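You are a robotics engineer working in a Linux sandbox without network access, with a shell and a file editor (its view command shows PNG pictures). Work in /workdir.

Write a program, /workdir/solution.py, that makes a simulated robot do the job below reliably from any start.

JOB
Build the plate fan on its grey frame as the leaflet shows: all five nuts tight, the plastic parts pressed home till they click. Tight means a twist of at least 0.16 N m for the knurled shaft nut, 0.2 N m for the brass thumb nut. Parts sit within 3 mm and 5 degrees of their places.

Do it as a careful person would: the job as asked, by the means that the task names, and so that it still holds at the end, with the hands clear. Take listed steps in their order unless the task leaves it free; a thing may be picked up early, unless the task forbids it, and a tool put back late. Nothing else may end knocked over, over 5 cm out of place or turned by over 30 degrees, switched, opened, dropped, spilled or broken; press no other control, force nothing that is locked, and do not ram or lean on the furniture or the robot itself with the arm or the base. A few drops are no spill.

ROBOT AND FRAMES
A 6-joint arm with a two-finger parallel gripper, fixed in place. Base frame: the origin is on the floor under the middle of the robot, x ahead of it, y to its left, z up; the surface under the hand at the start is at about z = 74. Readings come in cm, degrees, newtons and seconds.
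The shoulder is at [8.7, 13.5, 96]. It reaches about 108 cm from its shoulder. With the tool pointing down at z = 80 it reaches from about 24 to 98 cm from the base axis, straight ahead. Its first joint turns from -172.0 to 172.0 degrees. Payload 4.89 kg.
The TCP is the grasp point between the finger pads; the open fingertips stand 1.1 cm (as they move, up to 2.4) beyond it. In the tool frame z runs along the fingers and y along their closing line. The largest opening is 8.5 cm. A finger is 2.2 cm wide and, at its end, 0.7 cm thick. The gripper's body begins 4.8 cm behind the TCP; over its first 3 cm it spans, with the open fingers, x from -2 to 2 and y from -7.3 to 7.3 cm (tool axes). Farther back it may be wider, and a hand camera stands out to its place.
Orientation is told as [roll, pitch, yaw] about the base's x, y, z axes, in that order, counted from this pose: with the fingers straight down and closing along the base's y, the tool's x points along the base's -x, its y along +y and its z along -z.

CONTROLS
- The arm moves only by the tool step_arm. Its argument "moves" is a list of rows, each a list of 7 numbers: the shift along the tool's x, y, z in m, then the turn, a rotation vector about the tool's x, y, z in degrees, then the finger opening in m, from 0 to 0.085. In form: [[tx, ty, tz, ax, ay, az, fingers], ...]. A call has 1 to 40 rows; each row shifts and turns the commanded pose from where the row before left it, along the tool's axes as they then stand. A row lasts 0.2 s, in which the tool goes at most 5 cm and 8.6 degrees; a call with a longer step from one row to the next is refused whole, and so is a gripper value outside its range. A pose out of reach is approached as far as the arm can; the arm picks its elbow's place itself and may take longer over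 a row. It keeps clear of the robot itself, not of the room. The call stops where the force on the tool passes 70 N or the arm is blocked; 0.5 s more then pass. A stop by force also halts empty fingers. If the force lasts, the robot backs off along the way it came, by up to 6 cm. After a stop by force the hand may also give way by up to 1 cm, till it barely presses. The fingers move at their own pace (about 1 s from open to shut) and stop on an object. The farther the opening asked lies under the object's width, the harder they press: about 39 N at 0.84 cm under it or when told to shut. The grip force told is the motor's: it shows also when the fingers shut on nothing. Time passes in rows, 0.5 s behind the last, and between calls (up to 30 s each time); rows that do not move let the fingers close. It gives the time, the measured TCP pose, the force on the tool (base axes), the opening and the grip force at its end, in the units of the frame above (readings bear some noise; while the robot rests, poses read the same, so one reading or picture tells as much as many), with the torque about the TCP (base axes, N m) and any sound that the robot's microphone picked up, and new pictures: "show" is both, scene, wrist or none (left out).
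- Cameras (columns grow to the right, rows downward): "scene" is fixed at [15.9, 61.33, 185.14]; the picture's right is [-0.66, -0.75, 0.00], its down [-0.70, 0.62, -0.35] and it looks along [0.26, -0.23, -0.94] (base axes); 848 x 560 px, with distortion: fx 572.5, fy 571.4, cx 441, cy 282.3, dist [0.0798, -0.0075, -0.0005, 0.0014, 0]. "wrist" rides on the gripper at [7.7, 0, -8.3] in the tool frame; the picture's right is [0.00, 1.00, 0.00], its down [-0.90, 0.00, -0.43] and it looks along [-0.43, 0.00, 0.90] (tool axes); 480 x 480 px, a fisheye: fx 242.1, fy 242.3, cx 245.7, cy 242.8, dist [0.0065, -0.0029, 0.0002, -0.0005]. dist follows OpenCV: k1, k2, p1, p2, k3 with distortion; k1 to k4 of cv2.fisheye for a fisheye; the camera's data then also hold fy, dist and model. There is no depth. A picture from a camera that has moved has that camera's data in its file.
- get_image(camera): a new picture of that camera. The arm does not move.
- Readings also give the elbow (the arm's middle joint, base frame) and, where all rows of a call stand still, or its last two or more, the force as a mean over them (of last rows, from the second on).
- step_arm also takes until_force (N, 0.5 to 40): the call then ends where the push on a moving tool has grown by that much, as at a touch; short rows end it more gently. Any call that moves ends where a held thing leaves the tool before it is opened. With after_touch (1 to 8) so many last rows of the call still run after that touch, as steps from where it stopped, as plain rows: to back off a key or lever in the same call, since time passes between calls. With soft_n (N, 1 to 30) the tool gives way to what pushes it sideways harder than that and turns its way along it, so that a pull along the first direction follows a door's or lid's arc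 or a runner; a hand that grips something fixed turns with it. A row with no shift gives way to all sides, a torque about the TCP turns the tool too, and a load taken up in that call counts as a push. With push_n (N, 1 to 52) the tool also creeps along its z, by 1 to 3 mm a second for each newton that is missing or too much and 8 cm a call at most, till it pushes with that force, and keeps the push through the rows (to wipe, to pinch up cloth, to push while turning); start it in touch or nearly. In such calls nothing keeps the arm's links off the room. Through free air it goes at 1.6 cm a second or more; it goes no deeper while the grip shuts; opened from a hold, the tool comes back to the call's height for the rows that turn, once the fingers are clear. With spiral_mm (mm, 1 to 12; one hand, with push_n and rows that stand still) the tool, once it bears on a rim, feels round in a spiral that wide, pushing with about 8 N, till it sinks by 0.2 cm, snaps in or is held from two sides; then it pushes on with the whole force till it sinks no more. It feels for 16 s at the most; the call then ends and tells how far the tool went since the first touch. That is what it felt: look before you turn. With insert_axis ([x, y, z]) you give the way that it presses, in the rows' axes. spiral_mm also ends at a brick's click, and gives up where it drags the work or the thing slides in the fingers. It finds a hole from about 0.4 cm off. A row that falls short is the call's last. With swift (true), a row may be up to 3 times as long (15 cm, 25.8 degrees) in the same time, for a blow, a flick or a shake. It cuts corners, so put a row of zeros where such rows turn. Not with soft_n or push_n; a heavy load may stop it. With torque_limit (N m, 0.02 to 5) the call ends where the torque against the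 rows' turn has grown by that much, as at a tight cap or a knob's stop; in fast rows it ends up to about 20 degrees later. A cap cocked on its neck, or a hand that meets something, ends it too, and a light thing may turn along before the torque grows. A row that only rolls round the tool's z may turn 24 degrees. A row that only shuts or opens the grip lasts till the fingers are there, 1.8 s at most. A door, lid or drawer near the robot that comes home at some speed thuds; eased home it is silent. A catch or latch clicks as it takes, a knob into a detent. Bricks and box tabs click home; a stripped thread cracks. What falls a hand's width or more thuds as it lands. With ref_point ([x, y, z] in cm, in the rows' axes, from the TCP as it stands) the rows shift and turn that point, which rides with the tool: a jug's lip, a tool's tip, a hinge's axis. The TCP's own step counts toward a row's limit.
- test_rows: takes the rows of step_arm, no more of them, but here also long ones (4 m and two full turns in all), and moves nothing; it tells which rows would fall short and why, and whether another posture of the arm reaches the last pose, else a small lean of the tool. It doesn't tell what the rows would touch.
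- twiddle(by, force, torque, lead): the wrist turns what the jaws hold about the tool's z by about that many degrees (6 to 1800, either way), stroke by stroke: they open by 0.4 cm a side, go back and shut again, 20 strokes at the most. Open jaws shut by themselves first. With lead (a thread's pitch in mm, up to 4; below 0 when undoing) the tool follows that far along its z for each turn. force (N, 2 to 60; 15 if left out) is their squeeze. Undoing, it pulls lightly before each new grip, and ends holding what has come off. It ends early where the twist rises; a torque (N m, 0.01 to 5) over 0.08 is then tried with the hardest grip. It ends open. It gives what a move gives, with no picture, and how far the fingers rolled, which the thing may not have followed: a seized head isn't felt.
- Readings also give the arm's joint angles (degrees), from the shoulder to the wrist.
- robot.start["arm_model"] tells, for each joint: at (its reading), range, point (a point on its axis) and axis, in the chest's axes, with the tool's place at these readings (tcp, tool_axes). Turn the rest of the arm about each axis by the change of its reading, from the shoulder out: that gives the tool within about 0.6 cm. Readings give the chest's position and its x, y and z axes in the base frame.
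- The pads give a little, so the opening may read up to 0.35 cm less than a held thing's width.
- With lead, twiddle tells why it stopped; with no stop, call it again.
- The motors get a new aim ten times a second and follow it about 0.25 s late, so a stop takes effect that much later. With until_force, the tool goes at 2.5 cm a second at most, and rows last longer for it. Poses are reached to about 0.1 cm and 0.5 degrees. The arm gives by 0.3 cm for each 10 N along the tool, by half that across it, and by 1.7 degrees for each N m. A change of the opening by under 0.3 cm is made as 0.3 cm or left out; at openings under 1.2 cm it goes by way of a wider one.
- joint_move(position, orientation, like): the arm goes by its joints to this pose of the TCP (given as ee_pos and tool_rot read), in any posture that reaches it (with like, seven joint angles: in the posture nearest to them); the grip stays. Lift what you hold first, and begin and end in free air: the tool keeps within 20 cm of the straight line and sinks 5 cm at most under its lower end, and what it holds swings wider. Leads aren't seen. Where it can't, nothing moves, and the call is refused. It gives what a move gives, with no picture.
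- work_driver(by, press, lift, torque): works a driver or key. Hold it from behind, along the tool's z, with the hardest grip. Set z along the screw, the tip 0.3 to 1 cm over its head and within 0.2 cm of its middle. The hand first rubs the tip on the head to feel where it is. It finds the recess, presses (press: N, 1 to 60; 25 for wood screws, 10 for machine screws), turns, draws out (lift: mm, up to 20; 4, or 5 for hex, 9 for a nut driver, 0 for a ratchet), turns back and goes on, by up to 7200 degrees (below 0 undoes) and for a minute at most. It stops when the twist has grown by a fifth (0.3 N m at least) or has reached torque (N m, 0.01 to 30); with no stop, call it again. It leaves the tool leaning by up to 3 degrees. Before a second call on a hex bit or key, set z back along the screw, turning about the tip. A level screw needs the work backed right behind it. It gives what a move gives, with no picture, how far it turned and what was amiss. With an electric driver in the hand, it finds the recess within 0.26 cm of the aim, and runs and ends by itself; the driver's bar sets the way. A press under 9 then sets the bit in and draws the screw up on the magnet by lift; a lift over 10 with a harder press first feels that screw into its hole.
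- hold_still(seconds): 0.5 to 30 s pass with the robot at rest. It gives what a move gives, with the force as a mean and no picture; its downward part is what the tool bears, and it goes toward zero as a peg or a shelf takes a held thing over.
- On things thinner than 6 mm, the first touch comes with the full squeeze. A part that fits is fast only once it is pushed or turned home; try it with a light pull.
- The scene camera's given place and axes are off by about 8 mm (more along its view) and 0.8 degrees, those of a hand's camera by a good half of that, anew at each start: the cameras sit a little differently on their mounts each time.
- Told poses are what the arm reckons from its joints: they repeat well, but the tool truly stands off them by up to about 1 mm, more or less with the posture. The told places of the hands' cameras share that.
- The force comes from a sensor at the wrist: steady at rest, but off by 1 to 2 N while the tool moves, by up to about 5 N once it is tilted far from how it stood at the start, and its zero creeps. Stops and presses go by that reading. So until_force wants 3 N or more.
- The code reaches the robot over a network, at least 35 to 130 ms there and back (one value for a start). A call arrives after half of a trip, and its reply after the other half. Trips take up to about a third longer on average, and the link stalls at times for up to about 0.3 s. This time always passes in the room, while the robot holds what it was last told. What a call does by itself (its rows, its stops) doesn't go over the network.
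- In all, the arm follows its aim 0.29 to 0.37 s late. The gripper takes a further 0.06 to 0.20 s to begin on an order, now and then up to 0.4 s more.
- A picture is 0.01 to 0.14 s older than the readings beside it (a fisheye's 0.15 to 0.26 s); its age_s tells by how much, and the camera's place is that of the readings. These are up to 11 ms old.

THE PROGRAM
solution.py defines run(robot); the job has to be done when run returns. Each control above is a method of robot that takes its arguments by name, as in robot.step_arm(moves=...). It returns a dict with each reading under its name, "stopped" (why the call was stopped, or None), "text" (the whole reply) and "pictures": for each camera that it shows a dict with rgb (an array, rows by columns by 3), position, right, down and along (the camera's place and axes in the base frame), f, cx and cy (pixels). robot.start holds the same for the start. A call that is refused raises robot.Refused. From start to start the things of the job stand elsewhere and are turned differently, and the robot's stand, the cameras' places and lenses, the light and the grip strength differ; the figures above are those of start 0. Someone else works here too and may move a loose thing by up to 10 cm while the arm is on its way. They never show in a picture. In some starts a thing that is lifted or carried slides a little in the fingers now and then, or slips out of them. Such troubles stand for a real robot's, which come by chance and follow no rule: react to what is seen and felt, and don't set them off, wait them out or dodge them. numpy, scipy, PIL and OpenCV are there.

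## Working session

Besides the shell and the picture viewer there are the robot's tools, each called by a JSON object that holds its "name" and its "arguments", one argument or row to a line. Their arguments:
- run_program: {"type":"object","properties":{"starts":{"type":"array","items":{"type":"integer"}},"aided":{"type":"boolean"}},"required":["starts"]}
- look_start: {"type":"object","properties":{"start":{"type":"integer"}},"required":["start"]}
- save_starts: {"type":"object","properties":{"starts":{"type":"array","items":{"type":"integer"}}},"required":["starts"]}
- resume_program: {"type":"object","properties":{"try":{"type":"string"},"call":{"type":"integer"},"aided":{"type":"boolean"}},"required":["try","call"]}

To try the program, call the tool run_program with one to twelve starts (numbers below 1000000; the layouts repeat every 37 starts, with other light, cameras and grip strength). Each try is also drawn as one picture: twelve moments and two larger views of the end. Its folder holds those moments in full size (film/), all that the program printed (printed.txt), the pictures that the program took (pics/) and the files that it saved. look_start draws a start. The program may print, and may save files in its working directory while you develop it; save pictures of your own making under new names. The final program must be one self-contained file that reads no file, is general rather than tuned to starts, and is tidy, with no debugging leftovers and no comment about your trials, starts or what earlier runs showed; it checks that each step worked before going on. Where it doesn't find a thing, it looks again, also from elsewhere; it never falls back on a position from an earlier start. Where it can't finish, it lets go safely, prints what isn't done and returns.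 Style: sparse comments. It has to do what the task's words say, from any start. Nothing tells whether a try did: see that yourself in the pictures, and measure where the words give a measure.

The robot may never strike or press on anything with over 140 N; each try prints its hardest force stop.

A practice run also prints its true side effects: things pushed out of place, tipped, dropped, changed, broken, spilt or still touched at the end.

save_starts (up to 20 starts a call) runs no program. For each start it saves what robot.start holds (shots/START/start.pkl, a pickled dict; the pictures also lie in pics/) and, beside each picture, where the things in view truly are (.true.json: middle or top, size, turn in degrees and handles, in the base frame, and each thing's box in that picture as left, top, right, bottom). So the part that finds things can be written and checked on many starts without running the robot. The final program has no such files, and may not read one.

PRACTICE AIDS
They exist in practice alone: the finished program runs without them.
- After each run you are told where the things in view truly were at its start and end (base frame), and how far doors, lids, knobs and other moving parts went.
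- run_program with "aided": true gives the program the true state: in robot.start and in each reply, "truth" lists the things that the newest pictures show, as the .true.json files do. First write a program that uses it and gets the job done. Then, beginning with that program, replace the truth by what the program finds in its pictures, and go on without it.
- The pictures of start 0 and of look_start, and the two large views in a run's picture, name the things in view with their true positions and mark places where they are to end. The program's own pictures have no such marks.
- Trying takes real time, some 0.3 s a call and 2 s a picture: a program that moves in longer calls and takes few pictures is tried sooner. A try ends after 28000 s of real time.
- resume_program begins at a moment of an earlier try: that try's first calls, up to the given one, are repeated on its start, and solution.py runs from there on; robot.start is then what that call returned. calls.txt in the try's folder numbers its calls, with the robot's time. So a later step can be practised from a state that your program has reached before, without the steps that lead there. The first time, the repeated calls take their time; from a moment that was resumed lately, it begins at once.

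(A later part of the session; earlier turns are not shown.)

```bash
cd /workdir/dev; cat src/a_head.py src/a_models.py src/b_arm.py
```

```text
"""Builds the plate fan on its frame. Lengths in cm, angles in degrees, heights over the bench."""
from dataclasses import dataclass

import cv2
import numpy as np
from scipy.ndimage import binary_fill_holes, distance_transform_edt, map_coordinates
from scipy.optimize import least_squares
from scipy.spatial.transform import Rotation

BENCH = 74.0
SAFE = 13.0           # the frame and the parts all stand lower than this
DOWN = np.diag([-1.0, 1.0, -1.0])
UP = np.array([0.0, 0.0, 1.0])


class Failed(Exception):
    pass


def spin(yaw):
    return Rotation.from_euler("z", yaw, degrees=True).as_matrix()


def attitude(yaw, tilt=0.0):
    """Tool axes; a positive tilt swings the fingers toward the camera's side."""
    return spin(yaw) @ Rotation.from_euler("y", tilt, degrees=True).as_matrix() @ DOWN


def heading(angle):
    return np.array([np.cos(np.radians(angle)), np.sin(np.radians(angle))])


def bearing_of(v):
    return np.degrees(np.arctan2(v[1], v[0]))


def wrap(angle, period=360.0):
    return (angle + period / 2) % period - period / 2


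def at(xy, height):
    return np.array([xy[0], xy[1], BENCH + height])


def apart(a, b):
    return float(np.hypot(a[0] - b[0], a[1] - b[1]))


def placed(points, pose):
    """Points given in a thing's own axes, for the thing standing at pose (x, y, yaw)."""
    return np.asarray(points, float) @ spin(pose[2]).T + at(pose, 0)


def tip_length(gap):
    """How far the fingertips stand beyond the TCP."""
    return np.sqrt(5.75 ** 2 - (gap / 2 - 0.55) ** 2) - 3.33


MAT = (60, 112, 78)
STEEL, WHITE, BLACK, BRASS, BLUE = (140, 140, 140), (220, 215, 205), (14, 14, 14), (165, 125, 42), (45, 72, 130)
SHADE = (20, 36, 26)
PALE, WARM, COOL, DARK = (1.0, -0.3, 0.3), (1.0, 0.0, -0.5), (-0.3, -0.3, 1.0), (0.3, -1.0, 0.0)


@dataclass(frozen=True)
class Kind:
    name: str
    top: float        # height of the face that the camera measures
    face: tuple       # (half size, colour) from the outside in; a half size is a radius or (along, across)
    rims: tuple       # half sizes of the face's outer and inner edge
    tint: tuple       # colour direction in which the face differs from what lies round it
    width: float      # between the fingers
    tips: float       # height of the fingertips when they hold it
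    bulk: float       # radius of all of it
    dome: float = 0.0     # how far it rises over that face
    upright: object = None    # for a part that has tumbled, its kind when it stands

    @property
    def square(self):
        return isinstance(self.rims[0], tuple)

    @property
    def height(self):
        return self.top + self.dome

    @property
    def size(self):
        return (*(2 * half for half in (self.rims[0] if self.square else (self.bulk, self.bulk))), self.height)

    def sides(self):
        """The hand's turns against the part at which it can be held, each with the width there."""
        if self.square:
            return [(turn, 2 * self.rims[0][turn % 180 == 0]) for turn in (0, 90, 180, 270)]
        return [(turn, self.width) for turn in range(0, 360, 10)]

    @property
    def period(self):
        """The turn after which it fits again; 0 for a round part."""
        return 180 if self.square else 90 if self is GUARD else 0


STATOR = Kind("stator", 2.38, ((2.5, (190, 180, 170)), (2.3, (130, 72, 38)), (1.52, WHITE), (1.0, SHADE)),
              (1.52, 1.0), (0.0, 0.5, 0.5), 5.1, 1.0, 2.6)
BEARING = Kind("bearing", 0.98, ((1.6, STEEL), (1.35, (58, 55, 57)), (0.88, STEEL), (0.6, SHADE)),
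               (1.58, 0.62), PALE, 3.2, 0.2, 1.6)
SPACER = Kind("spacer", 1.13, ((0.93, BRASS), (0.62, SHADE)), (0.92, 0.62), WARM, 1.85, 0.25, 1.0)
ROTOR = Kind("rotor", 5.68, ((2.55, STEEL), (1.17, BLACK)), (2.1, 1.17), PALE, 4.15, 3.5, 3.1)
NUT = Kind("shaft nut", 1.5, ((1.35, STEEL), (0.39, BLACK)), (1.35, 0.39), PALE, 2.7, 0.3, 1.4)
IMPELLER = Kind("impeller", 3.2, ((6.2, (62, 88, 122)), (2.58, BLUE), (2.12, (20, 36, 40))),
                (2.58, 2.12), COOL, 5.15, 2.5, 7.5)
CAP = Kind("nose cap", 1.3, ((2.6, WHITE),), (2.61,), PALE, 5.2, 0.3, 2.6, dome=0.7)
CAPACITOR = Kind("capacitor", 2.52, (((1.8, 1.0), (52, 49, 50)),), ((1.8, 1.0),), DARK, 2.0, 1.0, 2.1)
BLOCK = Kind("terminal block", 2.19, (((1.5, 0.9), (200, 112, 50)), ((1.2, 0.25), (170, 140, 120))),
             ((1.5, 0.89),), WARM, 1.8, 0.9, 1.8)
COVER = Kind("cover", 3.85, (((2.7, 3.9), STEEL), ((1.5, 0.7), (190, 160, 40))), ((2.7, 3.9),), PALE, 5.4, 1.9, 4.8)
SLEEVE = Kind("sleeve", 3.56, ((0.8, STEEL), (0.32, BLACK)), (0.79, 0.32), PALE, 1.6, 1.5, 0.8)
GUARD = Kind("guard", 5.0, ((5.5, (34, 58, 42)), (2.1, (22, 22, 22)), (1.3, STEEL)), (1.3,), (0.4, 0.3, 0.3), 3.6, 4.05, 12.2)
THUMB = Kind("thumb nut", 1.5, ((1.2, BRASS), (0.3, BLACK)), (1.2, 0.3), WARM, 2.4, 0.3, 1.2)
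SPINDLE = Kind("shaft", 7.8, (), (0.6,), PALE, 1.2, 4.2, 0.6)

# The frame's own axes: the origin under the shaft, x toward the terminal box.
SHAFT, BOX = (0.0, 0.0), (13.0, 0.0)
STUDS = ((8.0, 8.0), (-8.0, -8.0), (8.0, -8.0), (-8.0, 8.0))


@dataclass(frozen=True)
class Step:
    kind: Kind
    place: tuple
    clear: float          # heights of the part's foot: just over what it goes onto,
    snug: float           # where the close fit begins,
    rest: float           # where it comes to rest,
    home: float           # and when it is pressed or screwed home
    pressed: bool = False
    pitch: float = 0.0    # mm
    twist: float = 0.0    # N m


LEAFLET = (
    Step(STATOR, SHAFT, 7.8, 3.2, 0.6, 0.6),
    Step(BEARING, SHAFT, 7.8, 6.4, 3.2, 3.2),
    Step(SPACER, SHAFT, 7.8, 6.4, 4.2, 4.2),
    Step(BEARING, SHAFT, 7.8, 6.4, 5.4, 5.4),
    Step(ROTOR, SHAFT, 7.8, 4.2, 0.95, 0.95),
    Step(NUT, SHAFT, 7.8, 7.8, 7.2, 6.45, pitch=1.25, twist=0.21),
    Step(IMPELLER, SHAFT, 8.0, 6.7, 3.65, 3.45, pressed=True),
    Step(CAP, SHAFT, 8.0, 8.0, 6.87, 6.7, pressed=True),
    Step(BLOCK, (13.0, -1.8), 1.5, 1.5, 1.0, 0.85, pressed=True),
    Step(CAPACITOR, (13.0, 1.8), 3.2, 1.5, 1.0, 0.85, pressed=True),
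    Step(COVER, BOX, 3.6, 3.6, 0.55, 0.42, pressed=True),
    *(Step(SLEEVE, stud, 11.0, 11.0, 5.6, 5.6) for stud in STUDS),
    Step(GUARD, SHAFT, 7.8, 7.8, 6.0, 6.0),
    *(Step(THUMB, stud, 11.0, 11.0, 10.2, 9.55, pitch=1.0, twist=0.26) for stud in STUDS))


def rim(half, height, side, tint, centre=(0.0, 0.0), hole=False):
    """Edge points of a round or square face: x, y, z, outward normal, height of the side below, tint."""
    if isinstance(half, tuple):
        runs = []
        for k, (nx, ny) in enumerate(((1, 0), (0, 1), (-1, 0), (0, -1))):
            out, run = half[k % 2], half[1 - k % 2]
            t = np.linspace(0.25 - run, run - 0.25, int(4 * run) + 5)
            runs.append(np.c_[nx * out - ny * t, ny * out + nx * t, 0 * t + nx, 0 * t + ny])
        xy, normal = np.hsplit(np.vstack(runs), 2)
    else:
        normal = heading(np.linspace(0, 360, int(12 * half) + 20, endpoint=False)).T
        xy = half * normal
    ones = np.ones((len(xy), 1))
    return np.hstack([xy + centre, height * ones, -normal if hole else normal, 0 * ones, side * ones, ones * tint])


def part_rims(kind):
    edges = [rim(half, kind.top, kind.top, kind.tint, hole=i > 0) for i, half in enumerate(kind.rims)]
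    if kind is ROTOR:
        return edges[1]
    if kind is GUARD:
        lugs = np.vstack([rim(0.86, 3.55, 0.0, DARK, stud) for stud in STUDS])
        edges.append(lugs[np.hypot(lugs[:, 0], lugs[:, 1]) > 10.8])
    return np.vstack(edges)


def frame_rims():
    plate, tab = rim((10.0, 10.0), 0.4, 0.4, PALE), rim((3.1, 4.46), 0.35, 0.35, PALE, (13.1, 0.0))
    hub = rim(3.13, 0.55, 0.55, PALE)
    spokes = np.vstack([rim(half, 0.55, 0.55, PALE) for half in ((7.2, 0.52), (0.52, 7.2))])
    return np.vstack([
        rim(8.35, 5.5, 5.0, PALE), rim(7.75, 5.5, 5.5, PALE, hole=True),
        plate[(np.abs(plate[:, :2]).min(1) < 9) & ((plate[:, 0] < 9.9) | (np.abs(plate[:, 1]) > 5))],
        tab[tab[:, 0] > 10.3], hub[np.abs(hub[:, :2]).min(1) > 0.8],
        spokes[(np.abs(spokes[:, :2]).max(1) > 3.4) & (np.abs(spokes[:, :2]).max(1) < 7.1)],
        rim((2.4, 3.6), 0.7, 0.3, (-0.4, -0.3, -0.3), BOX),
        *(rim(0.89, 5.5, 5.0, PALE, stud) for stud in STUDS)])


def frame_relief(x, y, fitted=()):
    """Height of the frame, with the parts of the fitted steps, at points in the frame's axes."""
    r = np.hypot(x, y)
    corner = np.hypot(np.abs(x) - 8, np.abs(y) - 8)
    rib = (np.abs(np.abs(x) - np.abs(y)) < 0.45) & (r > 8) & (r < 11)
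    solids = [((np.maximum(np.abs(x), np.abs(y)) < 10) & (r > 7.75), 0.4),
              ((np.abs(x - 13.1) < 3.1) & (np.abs(y) < 4.45), 0.35),
              ((np.abs(x - 13) < 2.4) & (np.abs(y) < 3.6), 0.7),
              ((r < 3.13) | ((np.minimum(np.abs(x), np.abs(y)) < 0.5) & (r < 8)), 0.55),
              ((np.abs(r - 8.05) < 0.3) | (corner < 0.9) | rib, 5.5),
              (r < 1.0, 3.2), (r < 0.6, 7.8), (corner < 0.35, 11.0)]
    for step in fitted:
        solids += part_solids(step.kind, x - step.place[0], y - step.place[1], step.home)
    return np.max([mask * height for mask, height in solids], axis=0)


def beyond_frame(points):
    """How far points in the frame's axes lie outside its plate."""
    x, y = points[..., 0], np.abs(points[..., 1])
    return np.minimum(np.maximum(np.abs(x), y) - 10, np.maximum(np.abs(x - 13.1) - 3.1, y - 4.5))


def part_solids(kind, x, y, foot=0.0):
    r = np.hypot(x, y)
    if kind.square:
        return [((np.abs(x) < kind.rims[0][0]) & (np.abs(y) < kind.rims[0][1]), foot + kind.top)]
    if kind is GUARD:
        lugs = (np.abs(np.abs(x) - np.abs(y)) < 1.2) & (r < 12.2)
        return [(lugs | (r < 8.5), foot + 3.7), (r < 1.7, foot + 5.0)]
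    if kind in (ROTOR, IMPELLER):
        return [(r < kind.bulk, foot + 2.55), (r < kind.width / 2, foot + kind.top)]
    return [(r < kind.bulk, foot + kind.height)]


def hand_boxes(gap):
    """The hand as boxes (low corner, high corner) in the tool's axes; the finger parts come first."""
    tip, inner = tip_length(gap), gap / 2
    fingers = [((-1.1, inner, tip - 1.8), (1.1, inner + 0.85, tip)),
               ((-1.4, inner, tip - 3.8), (1.4, inner + 1.5, tip - 1.8)),
               ((-2.0, inner - 0.2, tip - 5.8), (2.0, inner + 3.1, tip - 3.8)),
               ((-2.0, min(inner - 0.6, 1.0), -9.0), (2.0, max(inner + 3.1, 6.5), tip - 5.6))]
    mirrored = [((a[0], -b[1], a[2]), (b[0], -a[1], b[2])) for a, b in fingers]
    return np.array(fingers + mirrored + [((-2.0, -4.0, -8.0), (2.0, 4.0, -4.8)), ((-3.8, -4.3, -15.0), (3.8, 4.3, -7.8)),
                                          ((3.0, -2.6, -13.0), (10.2, 2.6, -7.0)), ((-6.5, -6.5, -32.0), (6.5, 6.5, -15.0))])


def hand_points(gap):
    grid = np.indices((4, 4, 4)).reshape(3, -1).T / 3
    return np.array([low + grid * (high - low) for low, high in hand_boxes(gap)])


def local(points, pose):
    """Points of the room in the axes of a thing that stands at pose."""
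    return (points - at(pose, 0)) @ spin(pose[2])


def lattice(centre, half, step):
    """A square of points on the bench: rows along x, columns along y."""
    ticks = np.arange(-int(half / step), int(half / step) + 1) * step
    x, y = np.meshgrid(ticks + centre[0], ticks + centre[1], indexing="ij")
    return np.dstack([x, y, 0 * x + BENCH])


class Arm:
    """The arm's readings, and its aim: the commanded pose, from which rows are counted."""
    UPPER_AND_FORE, WRIST, HAND, SIDE = 81.7, 10.0, 24.2, 13.3

    def __init__(self, robot):
        self.robot = robot
        self.axis = np.add(robot.start["chest position"], robot.start["arm_model"]["point"][0])
        self.grip = min(robot.start["finger_gap"], 8.5)
        self.aim, self.aim_rot = np.zeros(3), np.eye(3)
        self.heard = ""
        self.take(robot.start)

    def take(self, reply):
        self.reply = reply
        self.heard += str(reply.get("heard", ""))
        self.pos = np.array(reply["ee_pos"], float)
        self.rot = Rotation.from_euler("xyz", reply["tool_rot"], degrees=True).as_matrix() @ DOWN
        self.gap = reply["finger_gap"]
        joints = reply["joint angles"]
        rough = joints[0] - joints[-1]
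        self.yaw = rough + wrap(reply["tool_rot"][2] - rough)
        self.tilt = reply["tool_rot"][1]
        if np.linalg.norm(self.pos - self.aim) > 0.2:
            self.aim = self.pos
        if np.degrees(Rotation.from_matrix(self.rot.T @ self.aim_rot).magnitude()) > 0.45:
            self.aim_rot = self.rot
        return reply

    @property
    def height(self):
        return self.pos[2] - BENCH

    def outward(self, xy):
        """The first joint's angle with the tool over xy."""
        v = np.moveaxis(np.asarray(xy)[..., :2] - self.axis[:2], -1, 0)
        return bearing_of(v) - np.degrees(np.arcsin(np.minimum(1.0, self.SIDE / np.hypot(*v))))

    def wrist(self, pos, yaw, tilt):
        """Where the forearm ends at this pose: how far out from the shoulder and how far above it."""
        fingers = attitude(yaw, tilt)[:, 2]
        flange = pos - self.HAND * fingers
        cos, sin = heading(self.outward(flange))
        x, y, z = np.moveaxis(flange - self.axis, -1, 0)
        lean = np.arctan2(fingers[0] * cos + fingers[1] * sin, -fingers[2])
        return x * cos + y * sin - self.WRIST * np.cos(lean), z - self.WRIST * np.sin(lean)

    def slack(self, pos, yaw=0.0, tilt=0.0):
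        """How much farther the arm could stretch at this pose."""
        return self.UPPER_AND_FORE - np.hypot(*self.wrist(pos, yaw, tilt))

    def drawn_in(self, pos, yaw, tilt, spare):
        """The place, drawn toward the first joint until the arm reaches it."""
        away = np.r_[heading(bearing_of(pos - self.axis)), 0.0]
        for _ in range(6):
            pos = pos - away * max(spare - self.slack(pos, yaw, tilt), 0.0)
        return pos

    def roll(self, xy, yaw):
        """The last joint's angle at this place and yaw."""
        return wrap(self.outward(xy) - yaw)

    def rows(self, poses):
        rows = []
        for (last, last_rot), (pos, rot) in zip([(self.aim, self.aim_rot), *poses], poses):
            turn = Rotation.from_matrix(last_rot.T @ rot).as_rotvec(degrees=True)
            rows.append([float(v) for v in (*(last_rot.T @ (pos - last) / 100), *turn, self.grip / 100)])
        return rows

    def run(self, poses, **options):
        """Through these poses; False if something stopped it."""
        for i in range(0, len(poses), 40):
            reply = self.robot.step_arm(moves=self.rows(poses[i:i + 40]), **options)
            self.aim, self.aim_rot = poses[i:i + 40][-1]
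            if self.take(reply)["stopped"]:
                return False
        return True

    def reaches(self, pos, yaw, tilt):
        """Whether the hand can come down to this pose from above."""
        way = self.line(pos + SAFE * UP, yaw, tilt)
        way = way[::-(len(way) // 38 + 1)][::-1] + [(pos, attitude(yaw, tilt))]
        return "would fall short" not in self.robot.test_rows(moves=self.rows(way))

    def line(self, pos, yaw, tilt):
        """Poses along a line that is straight where the arm reaches, with the last joint turning evenly."""
        yaw = self.outward(pos) - self.roll(pos, yaw)
        spare = min(self.slack(pos, yaw, tilt), self.slack(self.aim, self.yaw, self.tilt), 1.0)
        count = 1
        while True:
            t = np.linspace(0, 1, count + 1)
            places = self.aim + t[:, None] * (pos - self.aim)
            swing = self.outward(places)
            yaws = swing + (1 - t) * (self.yaw - swing[0]) + t * (yaw - swing[-1])
            tilts = self.tilt + t * (tilt - self.tilt)
            for i in range(1, count):
                places[i] = self.drawn_in(places[i], yaws[i], tilts[i], spare)
            if np.linalg.norm(np.diff(places, axis=0), axis=1).max() < 3.5 and np.hypot(np.diff(yaws), np.diff(tilts)).max() < 7:
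                return [(places[i], attitude(yaws[i], tilts[i])) for i in range(1, count + 1)]
            count += 1 + count // 8

    def move(self, pos, yaw, tilt=0.0, exact=False):
        """Through free air. It lands from a little above, which takes the arm out of its dead band."""
        rot, goal = attitude(yaw, tilt), pos
        for _ in range(5):
            if not self.run(self.line(goal + 0.6 * UP, yaw, tilt) + [(goal + 0.3 * UP, rot), (goal, rot), (goal, rot)]):
                return False
            miss = (pos - self.pos) * (1, 1, 0.4)
            if np.linalg.norm(miss) < (0.035 if exact else 0.3) and self.aim_rot is rot:
                break
            goal = goal + 0.6 * (pos - self.pos) if self.aim is goal else pos
        return np.linalg.norm(miss) < 0.3

    def shift(self, by, step, **options):
        goal, count = self.aim + by, int(np.linalg.norm(by) / step) + 1
        way = [(place, self.aim_rot) for place in np.linspace(self.aim, goal, count + 1)[1:]]
        return self.run(way, **options) and np.linalg.norm(self.pos - goal) < 0.4

    def rise(self, by, step, **options):
        return self.shift(by * UP, step, **options)

    def stay(self, rows=1, **options):
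        return self.run([(self.aim, self.aim_rot)] * rows, **options)

    def fingers(self, gap):
        self.grip = float(np.clip(gap, 0.0, 8.5))
        self.stay()
```

```bash
cd /workdir/dev; cat src/c_view.py
```

```text
class View:
    """One picture. A hand camera's place is the TCP plus a lever, its axes the told ones turned by a twist."""

    def __init__(self, picture, arm=None, mount=None):
        self.picture = picture
        self.told = np.array([picture["right"], picture["down"], picture["along"]], float)
        self.axes, self.pos = self.told, np.array(picture["position"], float)
        rgb = picture["rgb"].astype(np.float32)
        self.usable = np.ones(rgb.shape[:2], np.uint8)
        if arm is not None:
            self.tcp, self.tool = arm.pos, arm.rot
            self.remount(mount)
            self.mask_hand(arm.gap)
        soft = cv2.blur(rgb, (5, 5))
        green = (soft[..., 1] > 1.3 * soft[..., 0]) & (soft[..., 1] > 1.12 * soft[..., 2]) & (soft[..., 1] > 45)
        mat = np.median(soft[green], axis=0) if green.mean() > 0.02 else MAT
        self.rgb = rgb * np.float32(np.divide(MAT, mat))

    def remount(self, mount):
        self.pos = self.tcp + mount[:3] @ self.told
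        self.axes = Rotation.from_rotvec(mount[3:6], degrees=True).as_matrix().T @ self.told

    def mask_hand(self, gap):
        rows, cols = np.indices(self.usable.shape)
        self.usable[np.hypot(cols - self.picture["cx"], rows - self.picture["cy"]) > 1.05 * self.picture["f"]] = 0
        for box in hand_points(gap)[:-2]:
            self.usable[self.region(self.tcp + box @ self.tool.T)] = 0
        self.usable = cv2.erode(self.usable, np.ones((5, 5), np.uint8))

    def region(self, points, margin=0):
        """The pixels that a convex thing with these points covers."""
        mask = np.zeros_like(self.usable)
        cv2.fillConvexPoly(mask, cv2.convexHull(self.project(points).round().astype(np.int32)), 1)
        return cv2.dilate(mask, np.ones((2 * margin + 1,) * 2, np.uint8)) > 0

    def outlines(self):
        soft = cv2.GaussianBlur(np.sqrt(np.maximum(self.rgb, 0) + 4), (0, 0), 0.9)
        return np.tanh(np.sqrt((cv2.Sobel(soft, -1, 1, 0) ** 2 + cv2.Sobel(soft, -1, 0, 1) ** 2).sum(2)) / 6)

    def project(self, points):
        p, k = self.picture, self.picture["dist"]
        x, y, z = np.moveaxis((np.asarray(points) - self.pos) @ self.axes.T, -1, 0)
        if p["model"] == "fisheye":
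            r = np.hypot(x, y) + 1e-9
            t = np.arctan2(r, z)
            scale = t * np.polyval([*k[3::-1], 1.0], np.minimum(t * t, 3.0)) / r
            u, v = x * scale, y * scale
        else:
            a, b = np.clip([x, y] / np.maximum(z, 1e-3), -1.5, 1.5)
            r2 = a * a + b * b
            scale = np.polyval([k[4], k[1], k[0], 1.0], r2)
            u = a * scale + 2 * k[2] * a * b + k[3] * (r2 + 2 * a * a)
            v = b * scale + 2 * k[3] * a * b + k[2] * (r2 + 2 * b * b)
        return np.stack([p["f"] * u + p["cx"], p["fy"] * v + p["cy"]], -1)

    def sample(self, pixels):
        """Colours at a 2-D array of pixels, and which of them show the room."""
        pixels = pixels.astype(np.float32)
        return (cv2.remap(self.rgb, pixels, None, cv2.INTER_CUBIC, borderMode=cv2.BORDER_REPLICATE),
                cv2.remap(self.usable, pixels, None, cv2.INTER_NEAREST) > 0)

    def plan(self, centre, half, height, step):
        """The picture as a map of a level plane: rows along x, columns along y."""
        points = lattice(centre, half, step) + height * UP
        return (points[..., 0], points[..., 1], *self.sample(self.project(points)))


def shades(rgb):
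    """Colour as its difference from the bench mat: two hues and, weighted lightly, the brightness."""
    def features(c):
        c = np.maximum(np.asarray(c, np.float32), 0)
        total = c.sum(-1) + 45
        return np.stack([(c[..., 0] - c[..., 1]) / total, (c[..., 2] - c[..., 1]) / total, 0.2 * np.log(total)], -1)
    return features(rgb) - features(MAT)


def foreign(rgb):
    """0 on the mat, even in shadow, up to 1 on anything that is not green."""
    rgb = np.maximum(rgb, 0)
    green = (rgb[..., 1] - np.maximum(rgb[..., 0], 0.8 * rgb[..., 2] + 0.2 * rgb[..., 0])) / (rgb[..., 1] + 12)
    return np.clip((0.24 - green) / 0.16, 0, 1)


def find_edges(view, points, normals, rims, reach):
    """For each model point the nearby pixel with the strongest step of its tint, and the way across the edge."""
    pixels = view.project(points)
    along = view.project(points + 0.01 * np.cross(normals, UP)) - pixels
    along /= np.linalg.norm(along, axis=1, keepdims=True)
    across = along[:, ::-1] * (1, -1)
    across *= np.sign(((view.project(points + 0.01 * normals) - pixels) * across).sum(1))[:, None]
    steps = np.arange(-reach - 1, reach + 1.01, 0.25)
    grid = pixels[:, None, None] + steps[:, None, None] * across[:, None, None] + np.array([[-1], [0], [1]]) * along[:, None, None]
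    rgb, seen = view.sample(grid.reshape(len(points), -1, 2))
    level = (rgb * rims[:, None, 7:]).sum(2).reshape(len(points), -1, 3).mean(2)
    drop = level[:, :-6] - level[:, 6:]
    best = drop.argmax(1)
    inner = np.clip(best, 1, drop.shape[1] - 2)
    before, peak, after = (drop[np.arange(len(points)), inner + i] for i in (-1, 0, 1))
    shift = steps[inner + 3] + 0.125 * (before - after) / np.minimum(before - 2 * peak + after, -1e-6)
    # A low side that faces the camera would blur into the edge above it.
    side = ((view.project(points - rims[:, 6:7] * UP) - pixels) * across).sum(1)
    expected = seen.all(1) & ((side < 0.5) | (side > 3.5))
    return pixels + shift[:, None] * across, across, expected, expected & (best == inner) & (peak > 5)


def edge_errors(view, points, edges):
    pixels, across, _, found = edges
    return ((view.project(points[found]) - pixels[found]) * across[found]).sum(1)


def fit_rims(view, rims, pose, reaches=(5, 3, 2, 1.5), free=(0, 1, 2), hidden=None):
    """Refines pose (x, y, yaw, rise) on the picture's edges; also gives the share and number of edge points met."""
    pose, free = np.array([*pose, 0.0][:4], float), list(free)
    shown = rims if hidden is None else rims[~hidden(view, placed(rims[:, :3], pose), pose)]

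    def points(change):
        moved = pose.copy()
        moved[free] += change
        return placed(shown[:, :3], moved) + moved[3] * UP

    for reach in reaches:
        edges = find_edges(view, points(0), shown[:, 3:6] @ spin(pose[2]).T, shown, reach)
        if edges[3].sum() < 10:
            return pose, 0.0, 0
        fit = least_squares(lambda c: np.r_[edge_errors(view, points(c), edges), 0.1 * c], np.zeros(len(free)),
                            loss="cauchy", f_scale=0.25 * reach)
        pose[free] += fit.x
    met = int((np.abs(edge_errors(view, points(0), edges)) < 0.7).sum())
    return pose, met / edges[2].sum(), met


def match(view, kind, centre, half, step):
    """Places (likeness, x, y, yaw) where the picture shows the kind's top face with mat round it, the best first."""
    outer = kind.face[0][0]
    margin = 2.6 if kind is IMPELLER else 1.5
    size = int(((np.hypot(*outer) if kind.square else outer) + margin) / step) + 1
    x, y, rgb, seen = view.plan(centre, half + size * step, kind.top, step)
    image = shades(rgb) * seen[..., None]
    energy, mat = (image ** 2).sum(2), (1 - foreign(rgb)) * seen
    u, v = np.indices((2 * size + 1,) * 2) * step - size * step
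    blur = max(0.5, np.linalg.norm(view.pos - at(centre, kind.top)) / view.picture["f"] / step)
    best, turn = np.zeros(x.shape, np.float32), np.zeros(x.shape)
    for yaw in np.arange(0, 180, 80 * step) if kind.square else (0.0,):
        c, s = heading(yaw)

        def beyond(extent):
            if kind.square:
                return np.maximum(np.abs(c * u + s * v) - extent[0], np.abs(c * v - s * u) - extent[1])
            return np.hypot(u, v) - extent

        face = np.zeros((*u.shape, 3), np.float32) + np.float32(MAT)
        for extent, colour in kind.face:
            face += np.clip(0.5 - beyond(extent) / step, 0, 1)[..., None] * (colour - face)
        window = np.float32(beyond(outer) < (0.0 if kind in (GUARD, IMPELLER) else 0.8))
        model = shades(cv2.GaussianBlur(face, (0, 0), blur)) * window[..., None]
        common = sum(cv2.filter2D(image[..., i], -1, model[..., i]) for i in range(3))
        likeness = 2 * common / (cv2.filter2D(energy, -1, window) + (model ** 2).sum())
        if kind is not GUARD:
            around = np.float32(np.abs(beyond(outer) - margin + 0.5) < 0.5)
            likeness *= np.minimum(cv2.filter2D(mat, -1, around / around.sum()) / 0.62, 1)
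        turn[likeness > best] = yaw
        best = np.maximum(best, likeness)
    peaks = (best > 0.6) & (best == cv2.dilate(best, np.ones((size, size), np.uint8))) & seen
    peaks &= np.hypot(x - centre[0], y - centre[1]) <= half
    return sorted(zip(best[peaks].tolist(), x[peaks], y[peaks], turn[peaks]), reverse=True)


def search_frame(view, centre, half, step, openings=0.7):
    """The frame's likeliest pose near centre: solid where its plate and ring are, mat in its openings and round it."""
    size = int(18 / step)
    u, v = np.indices((2 * size + 1,) * 2) * step - size * step
    layers = []
    for height in (0.4, 5.5):
        x, y, rgb, seen = view.plan(centre, half + size * step, height, step)
        layers.append(np.float32((2 * foreign(rgb) - 1) * seen))
    ring = np.float32(np.abs(np.hypot(u, v) - 8.05) < 0.35)
    ring_score = cv2.filter2D(layers[1], -1, ring / ring.sum())
    best = (-1.0, None)
    for yaw in range(0, 360, 4):
        c, s = heading(yaw)
        a, b = c * u + s * v, c * v - s * u
        solid = frame_relief(a, b) > 0
        near = cv2.dilate(np.uint8(solid), np.ones((int(4 / step),) * 2, np.uint8)) > 0
        middle = np.hypot(u, v) < 7.0
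        model = sum(sign * mask / mask.sum() for sign, mask in (
            (1, solid & ~middle), (-1, near & ~solid & ~middle), (openings, solid & middle), (-openings, ~solid & middle)))
        score = (cv2.filter2D(layers[0], -1, np.float32(model)) + 0.6 * ring_score) / (2.6 + 2 * openings)
        score[np.hypot(x - centre[0], y - centre[1]) > half] = -1
        i = np.unravel_index(score.argmax(), score.shape)
        best = max(best, (float(score[i]), (x[i], y[i], yaw)), key=lambda item: item[0])
    return best


def behind_frame(fitted):
    """A test for points that the frame or its fitted parts hide from a view; the guard is seen through."""
    solid = [step for step in fitted if step.kind is not GUARD]

    def hidden(view, points, pose):
        rays = view.pos - points
        rises = np.r_[np.arange(0.45, 6, 0.2), np.arange(6, 11, 0.4)]
        samples = points[:, None] + rises[:, None] * (rays / rays[:, 2:])[:, None]
        x, y, z = np.moveaxis(local(samples, pose), -1, 0)
        return (frame_relief(x, y, solid) > z).any(1)
    return hidden


def calibrate(views, poses, mount):
    """The hand camera's mount and the frame's pose, from views of the bare frame with its pose in each."""
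    rims, hidden = frame_rims(), behind_frame(())
    shown = [rims[~hidden(view, placed(rims[:, :3], pose), pose)] for view, pose in zip(views, poses)]
    state = np.r_[mount, poses[0][:3]]

    def errors(state):
        for view in views:
            view.remount(state)
        return np.concatenate([edge_errors(view, placed(r[:, :3], state[6:]), e) for view, r, e in zip(views, shown, edges)]
                              + [state[:6] - mount])

    for scale, reach in ((3.0, 2.0), (0.5, 3.0), (0.4, 2.0), (0.35, 1.5)):
        edges = [find_edges(view, placed(r[:, :3], pose) + pose[3] * UP, r[:, 3:6] @ spin(pose[2]).T, r, reach)
                 for view, r, pose in zip(views, shown, poses)]
        state = least_squares(errors, state, loss="cauchy", f_scale=scale).x
        met = (np.abs(errors(state)) < 0.7).sum() / sum(e[2].sum() for e in edges)
        poses = [(*state[6:], 0.0)] * len(views)
    return state[:6], state[6:], met


def guard_turn(view, centre):
    """The guard's yaw, from the four arms that stand out of its rim."""
    yaws = np.arange(0.0, 90.0, 0.5)
    angles = (yaws[:, None] + (45, 135, 225, 315)).ravel()
    spots = np.multiply.outer(np.linspace(9.0, 10.7, 6), np.c_[heading(angles).T, 0 * angles]) + at(centre, 3.55)
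    rgb, seen = view.sample(view.project(spots))
    dark = ((foreign(rgb) - 0.3) * seen).reshape(6, -1, 4).sum((0, 2))
    return yaws[np.convolve(np.r_[dark[-4:], dark, dark[:4]], np.ones(9), "valid").argmax()]


def fit_part(view, kind, pose, reaches=(3, 2, 1.5)):
    pose, share, _ = fit_rims(view, part_rims(kind), pose, reaches, (0, 1, 2) if kind.period else (0, 1))
    return pose[:3], share


@dataclass(eq=False)
class Find:
    kind: Kind
    pose: tuple
    likeness: float
    rival: float = 0.0    # by how much another kind fits that place better

    @property
    def rank(self):
        return self.likeness - 2 * self.rival

    @property
    def sure(self):
        return self.likeness > 0.72 and not self.rival


def identify(view, kinds, centre, half, step):
    finds = [Find(kind, pose, likeness) for kind in kinds for likeness, *pose in match(view, kind, centre, half, step)]
    for find in finds:
        find.rival = max(other.likeness - find.likeness for other in finds
                         if apart(other.pose, find.pose) < min(max(other.kind.bulk, find.kind.bulk), 8.5))
    return [find for find in finds if find.rank > 0.55]


def outlined(kind, blob):
    """A tumbled part as a box round the blob's points, its width along the axis about which it is to be rolled."""
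    centre, (length, width), yaw = cv2.minAreaRect(np.float32(blob))
    if (length > width) != (kind is SLEEVE):
        length, width, yaw = width, length, yaw + 90
    height = np.clip(np.prod(kind.size) / (length * width + 1e-3), min(kind.size), max(kind.size))
    shape = Kind(kind.name, height, (), ((length / 2, width / 2),), kind.tint, width, max(0.15, height / 2 - 1.45),
                 np.hypot(length, width) / 2, dome=max(kind.size) - height, upright=kind)
    return Find(shape, (*centre, yaw), 0.5)


def strays(view, kind, centre, half):
    """Things on the mat that by size and colour could be a part of this kind, however it lies."""
    x, y, rgb, seen = view.plan(centre, half + kind.bulk, np.mean(kind.size) / 2, 0.08)
    rgb = cv2.blur(rgb, (3, 3))
    count, labels = cv2.connectedComponents(np.uint8((foreign(rgb) > 0.4) | ~seen))
    rim_labels = set(np.r_[labels[0], labels[-1], labels[:, 0], labels[:, -1], labels[~seen]])
    least, finds = np.prod(sorted(kind.size)[:2]), []
    for blob in (labels == label for label in range(1, count) if label not in rim_labels):
        red, _, blue = rgb[blob].mean(0)
        if blob.sum() * 0.08 ** 2 > 0.4 * least and (red > 1.7 * blue) == (kind.tint is WARM):
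            finds.append(outlined(kind, np.c_[x[blob], y[blob]]))
    return [find for find in finds if find.kind.bulk < 0.65 * np.linalg.norm(kind.size) and find.kind.width < 8]


def marked(view, kind, pose):
    """How strongly anything pale, such as a screw or a tag, stands out on a square part's top."""
    x, y, rgb, _ = view.plan(pose, kind.bulk, kind.top, 0.05)
    inside = (np.abs(local(np.dstack([x, y, x]), pose)[..., :2]) < np.subtract(kind.rims[0], 0.35)).all(2)
    blue = cv2.blur(rgb[..., 2], (4, 4))[inside]
    return (blue.max() - np.median(blue)) / (np.median(blue) + 30)


class Ground:
    """Where a view shows the mat, and the bench: the mat with the things that lie on it."""
    STEP = 0.3

    def __init__(self, view, centre, half):
        x, y, rgb, seen = view.plan(centre, half, 0.0, self.STEP)
        self.eye, self.corner = view.pos, np.array([x[0, 0], y[0, 0]])
        self.mat = (foreign(cv2.blur(rgb, (2, 2))) < 0.5) & seen
        self.bench = binary_fill_holes(self.mat)

    def islands(self):
        _, _, stats, middles = cv2.connectedComponentsWithStats(np.uint8(self.bench & ~self.mat))
        area = stats[1:, cv2.CC_STAT_AREA] * self.STEP ** 2
        return list(self.corner + self.STEP * middles[1:, ::-1][(area > 0.9) & (area < 400)])

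    def behind(self, layer, points):
        """Whether the layer (mat or bench) is seen through each point, so that nothing else stands there."""
        drop = np.maximum(self.eye[2] - points[..., 2:], 1e-3)
        feet = self.eye[:2] + (points[..., :2] - self.eye[:2]) * (self.eye[2] - BENCH) / drop
        cells = np.clip((feet - self.corner) / self.STEP + 1.5, 0, len(layer) + 1).astype(int)
        return np.pad(layer, 1)[cells[..., 0], cells[..., 1]]


@dataclass
class Grasp:
    pos: np.ndarray
    yaw: float
    tilt: float
    width: float
    play: float = 1.6

    @property
    def pose(self):
        return self.pos, self.yaw, self.tilt

    @property
    def gap(self):
        return min(8.5, self.width + self.play)


class Hold:
    """A part in the fingers, and how it looked there when they had shut."""

    def __init__(self, kind, pose, grasp, arm, view):
        self.kind, self.source, self.grasp, self.gap = kind, pose, grasp, arm.gap
        self.foot = arm.rot.T @ (at(pose, 0) - arm.pos) * (1, 0, 1)
        self.end = self.foot + arm.rot.T @ np.r_[kind.size[0] * heading(arm.yaw), kind.top] / 2
        turn = pose[2] - arm.yaw
        self.turn = 90 * round(turn / 90) if kind.square else turn if kind is GUARD else 0.0
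        faces = [rim(kind.rims[0] if kind.square else kind.width / 2, kind.top, 0.0, PALE)[:, :3]]
        if kind is GUARD:
            lug = min(STUDS, key=lambda stud: apart(placed([*stud, 0.0], pose), view.pos))
            faces.append(rim(0.86, 3.55, 0.0, PALE, lug)[:, :3])
        self.marks = [np.nonzero(view.region(placed(face, pose), 3) & (view.usable > 0)) for face in faces]
        self.looks = view.outlines()
        body = rim(kind.rims[0] if kind.square else 2.1 if kind is GUARD else kind.bulk, 0.0, 0.0, PALE)[:, :3]
        self.hides = view.region(placed(np.vstack([body, body + kind.height * UP]), pose), 6)

    def slide(self, view):
        """By how many pixels it has slid in the fingers; infinite if it no longer looks the same."""
        outlines, slides = view.outlines(), []
        shifts = np.indices((49, 13)).reshape(2, -1).T - (24, 6)
        for rows, cols in self.marks:
            alike = [np.corrcoef(self.looks[rows, cols], outlines[rows + down, cols + right])[0, 1] for down, right in shifts]
            slides.append(np.abs(shifts[np.argmax(alike)]).max() if max(alike) > 0.42 else np.inf)
        return max(slides)
```

```bash
cd /workdir/dev; cat src/d_site.py
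```

```text
class Site:
    """What is known of the bench, and the moves by which the hand looks at it."""

    def __init__(self, robot):
        self.robot, self.arm = robot, Arm(robot)
        wrist = robot.start["pictures"]["wrist"]
        lever = np.subtract(wrist["position"], self.arm.pos)
        self.camera = self.arm.rot.T @ lever
        self.mount = np.r_[np.array([wrist["right"], wrist["down"], wrist["along"]]) @ lever, 0.0, 0.0, 0.0]
        self.frame = self.hold = None
        self.fitted, self.loose, self.grounds, self.upset = [], [], [], set()

    @property
    def hang(self):
        """How far the fingertips or the held part reach below the TCP."""
        return 3.0 if self.hold is None else -(self.arm.rot @ self.hold.foot)[2]

    @property
    def cruise(self):
        return SAFE + max(self.hang, 3.0)

    def has(self, kind):
        return any(step.kind is kind for step in self.fitted)

    def in_reach(self, points, spare=1.5):
        return self.arm.slack(np.asarray(points) * (1, 1, 0) + (BENCH + SAFE + 5) * UP) > spare

    def lift(self):
        for _ in range(3):
            if self.arm.height < self.cruise - 0.4:
                self.arm.rise(self.cruise - self.arm.height, 1.5)

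    def travel(self, pos, yaw, tilt=0.0, exact=False):
        """Up, across and, feeling for anything in the way, down."""
        self.lift()
        above = at(pos, max(self.cruise, pos[2] - BENCH))
        if not self.arm.move(above, yaw, tilt):
            return False
        if above[2] > pos[2] + 0.7 and not self.arm.rise(pos[2] + 0.6 - self.arm.aim[2], 0.5, until_force=6):
            return False
        return self.arm.move(pos, yaw, tilt, exact) if exact or above[2] > pos[2] else True

    def picture(self):
        view = View(self.robot.get_image(camera="wrist")["pictures"]["wrist"], self.arm, self.mount)
        if self.hold is not None:
            view.usable[self.hold.hides] = 0
        return view

    def scene(self):
        return View(self.robot.get_image(camera="scene")["pictures"]["scene"])

    def look(self, xy, height, yaw=None):
        """A picture with the camera over xy, or as near to that as the arm reaches."""
        arm, out = self.arm, self.arm.outward(xy)
        for yaw, tilt in ((out, 0), (out + 155, 0), (out + 155, 25)) if yaw is None else ((yaw, 0),):
            pos = at(xy, height) - attitude(yaw, tilt) @ self.camera
            pos[2] = max(pos[2], BENCH + self.cruise)
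            if arm.slack(pos, yaw, tilt) > 1.5:
                break
        pos = arm.drawn_in(pos, yaw, tilt, 1.5)
        pos[:2] += heading(bearing_of(pos - arm.axis)) * max(25 - apart(pos, arm.axis), 0.0)
        self.travel(pos, arm.outward(pos) - np.clip(arm.roll(pos, yaw), -165, 165), tilt)
        return self.picture()

    def find_frame(self):
        """Where it last stood, else where the scene camera sees it, with the arm swung out of the way."""
        arm, guess = self.arm, self.frame
        openings = 0.0 if self.has(IMPELLER) else 0.7
        for swing in (None, -20, 50, 10, -50, None):
            if guess is not None:
                view = self.look(guess, 34)
                score, pose = search_frame(view, guess, 14, 0.3, openings)
                if score > 0.48:
                    self.frame = np.array(pose)
                    return view
            if swing is not None:
                self.travel(at(arm.axis[:2] + 40 * heading(swing), 32), swing)
            scene = self.scene()
            middle = scene.pos + scene.axes[2] * (BENCH - scene.pos[2]) / scene.axes[2][2]
            score, pose = search_frame(scene, middle, 50, 0.5, openings)
            guess = pose if score > 0.35 else None
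        raise Failed("the frame was not found")

    def calibrate(self):
        for _ in range(3):
            views = [self.find_frame()]
            centre, out = self.frame[:2], self.arm.outward(self.frame)
            views += [self.look(centre, 24.5, out + turn) for turn in (-135, -45, 45, 135)]
            views += [self.look(centre + 9 * heading(out + turn), 28, out) for turn in (-90, 90)]
            poses = [fit_rims(view, frame_rims(), search_frame(view, centre, 2.5, 0.25)[1], free=(0, 1, 2, 3),
                              hidden=behind_frame(()))[0] for view in views]
            mount, frame, met = calibrate(views, poses, self.mount)
            if met > 0.78:
                self.mount, self.frame = mount, frame
                self.grounds += [Ground(view, frame, 45) for view in views]
                return
        raise Failed("the frame could not be measured")

    def fit_frame(self, view, reaches=(7, 4, 2.5, 1.5)):
        pose, share, met = fit_rims(view, frame_rims(), self.frame, reaches, hidden=behind_frame(self.fitted))
        return pose[:3], share, met

    def measure_frame(self, place):
        """The frame lies loose, so it is measured anew for every part."""
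        guarded = self.has(GUARD)
        for _ in range(3):
            xy = placed([*place, 0.0], self.frame) if guarded else self.frame
            out = self.arm.outward(xy)
            yaw = bearing_of(xy[:2] - self.frame[:2]) + 90 if guarded else self.frame[2]
            yaw = out + wrap(yaw - out, 180 if guarded else 90)
            for turn in (0, 90, 180):
                pose, share, met = self.fit_frame(self.look(xy, 24.5, yaw + turn))
                if share > (0.35 if guarded else 0.65) and met > 70:
                    self.frame = pose
                    return
                if share < 0.2:
                    break
            self.frame = self.fit_frame(self.find_frame())[0]
        raise Failed("the frame could not be measured")

    def frame_stayed(self, view, place):
        pose, share, _ = self.fit_frame(view, (3, 2, 1.5))
        return share > 0.27 and apart(*(placed([*place, 0.0], p) for p in (pose, self.frame))) < 0.35

    def note(self, view, centre, half, step):
        kinds = {step.kind for step in LEAFLET[len(self.fitted):]}
        finds = [find for find in identify(view, kinds, centre, half, step) if apart(find.pose, self.frame) > 10]
        for kind in kinds & self.upset:
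            others = [find.pose for find in finds if find.kind is not kind and find.likeness > 0.8]
            finds += [stray for stray in strays(view, kind, centre, half)
                      if all(apart(stray.pose, pose) > 1.5 for pose in others)]
        self.loose += finds
        return finds

    def survey(self, spacing, height):
        """Looks from above at everything that lies on the mat, and at whatever those looks bring into sight."""
        self.grounds.append(Ground(self.scene(), self.frame, 75))
        spots = [spot for ground in self.grounds for spot in ground.islands()]
        done = []
        while True:
            spots = [spot for spot in spots if 9 < apart(spot, self.frame) < 70 and apart(spot, self.arm.axis) < 107
                     and all(apart(spot, other) > spacing for other in done)]
            if not spots:
                return
            last = max(spots, key=lambda spot: bearing_of(spot - self.arm.axis[:2]))
            done.append(np.mean([spot for spot in spots if apart(spot, last) < spacing], axis=0))
            view = self.look(done[-1], height)
            self.note(view, done[-1], spacing + 8, 0.0045 * height)
            self.grounds.append(Ground(view, done[-1], 55))
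            spots += self.grounds[-1].islands()

    def known(self):
        """The likeliest finds, one for each place and no more of a kind than are still to be fitted."""
        left, kept = [step.kind for step in LEAFLET[len(self.fitted):]], []
        for find in sorted(self.loose, key=lambda find: -find.likeness):
            if find.sure and find.kind in left and all(apart(find.pose, other.pose) > 1.5 for other in kept):
                kept.append(find)
                left.remove(find.kind)
        return kept + [find for find in self.loose if find.kind.upright and all(apart(find.pose, other.pose) > 2 for other in kept)]

    def relief(self, points, skip=None):
        """Height of the frame and of the loose parts, but for the one at skip, over points of the bench."""
        x, y, _ = np.moveaxis(local(points, self.frame), -1, 0)
        heights = frame_relief(x, y, self.fitted) * 1.0
        for find in self.known():
            if skip is None or apart(find.pose, skip) > 1.5:
                x, y, _ = np.moveaxis(local(points, find.pose), -1, 0)
                solids = [(np.hypot(x, y) < GUARD.bulk, 3.7)] if find.kind is GUARD else []
                for mask, height in solids + part_solids(find.kind, x, y):
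                    heights = np.maximum(heights, mask * height)
        return heights

    def on_bench(self, points):
        return np.any([ground.behind(ground.bench, points) for ground in self.grounds], axis=0)

    def crowding(self, grasps, part):
        """For each grasp, how near the hand comes to known things and how much of it is in unseen space."""
        points = lattice(part, 32 if any(grasp.tilt for grasp in grasps) else 16, 0.4).reshape(-1, 3)
        heights = self.relief(points, skip=part)
        tops = (points + heights[:, None] * UP)[heights > 0]
        costs = []
        for grasp in grasps:
            boxes, rot = hand_boxes(grasp.gap), attitude(grasp.yaw, grasp.tilt)
            near = ((tops - grasp.pos) @ rot)[:, None]
            outside = np.maximum(np.maximum((boxes[:, 0] - near) * (1, 1, 0), near - boxes[:, 1]), 0)
            room = np.linalg.norm(outside, axis=2).min(initial=2.0)
            body = grasp.pos + hand_points(grasp.gap + 1).reshape(-1, 3) * (1.15, 1.1, 1) @ rot.T
            unseen = (~self.on_bench(body[body[:, 2] < BENCH + 17])).sum()
            costs.append(np.interp(room, (0, 0.5, 1.2, 2), (300, 40, 4, 0)) + min(unseen, 100))
        return np.array(costs)

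    def easiest(self, grasps, part, limit=np.inf):
        """The least crowded of the grasps that the arm reaches, upright if that can be."""
        arm = self.arm
        grasps = [grasp for grasp in grasps if abs(arm.roll(grasp.pos, grasp.yaw)) < 166 and
                  arm.axis[2] + arm.wrist(*grasp.pose)[1] > BENCH + 12 and
                  min(arm.slack(grasp.pos + rise * UP, grasp.yaw, grasp.tilt) for rise in (0, SAFE + 1)) > 1.2]
        effort = [abs(arm.roll(grasp.pos, grasp.yaw)) / 200 + (100 + abs(grasp.tilt) if grasp.tilt else 0) for grasp in grasps]
        crowding = self.crowding(grasps, part)
        for i in np.argsort(crowding + effort):
            if crowding[i] < limit and arm.reaches(*grasps[i].pose):
                return grasps[i]
        return None

    def free_spot(self, kind, near, behind=0):
        """A bare piece of the mat that the upright hand reaches, with so much free length behind it."""
        points = lattice(self.frame, 70, 1.0)
        away = np.moveaxis(points[..., :2] - self.arm.axis[:2], -1, 0)
        free = distance_transform_edt(self.on_bench(points) & (self.relief(points) == 0))
        room = np.min([map_coordinates(free, np.indices(free.shape) + length * away / np.hypot(*away), order=0)
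                       for length in range(0, behind + 1, 5)], axis=0)
        usable = self.in_reach(points, 4 + behind / 2) & (np.hypot(*away) > 38) & (room > kind.bulk + 1)
        spots = points[usable]
        costs = np.hypot(*(spots[:, :2] - near[:2]).T) - 8 * np.minimum(room[usable], kind.bulk + 6)
        for _ in range(6 if len(spots) else 0):
            spot = spots[costs.argmin()]
            ground = Ground(self.look(spot, 24 + kind.bulk), spot, kind.bulk + 4)
            patch = lattice(spot, kind.bulk + 1, 0.3).reshape(-1, 3)
            patch = patch[np.linalg.norm(patch - spot, axis=1) < kind.bulk + 1]
            if (~ground.behind(ground.mat, patch)).sum() < 2 + 0.01 * len(patch):
                return spot
            costs[np.linalg.norm(spots - spot, axis=1) < 6] += 1000
        raise Failed(f"no room was found to set the {kind.name} down")
```

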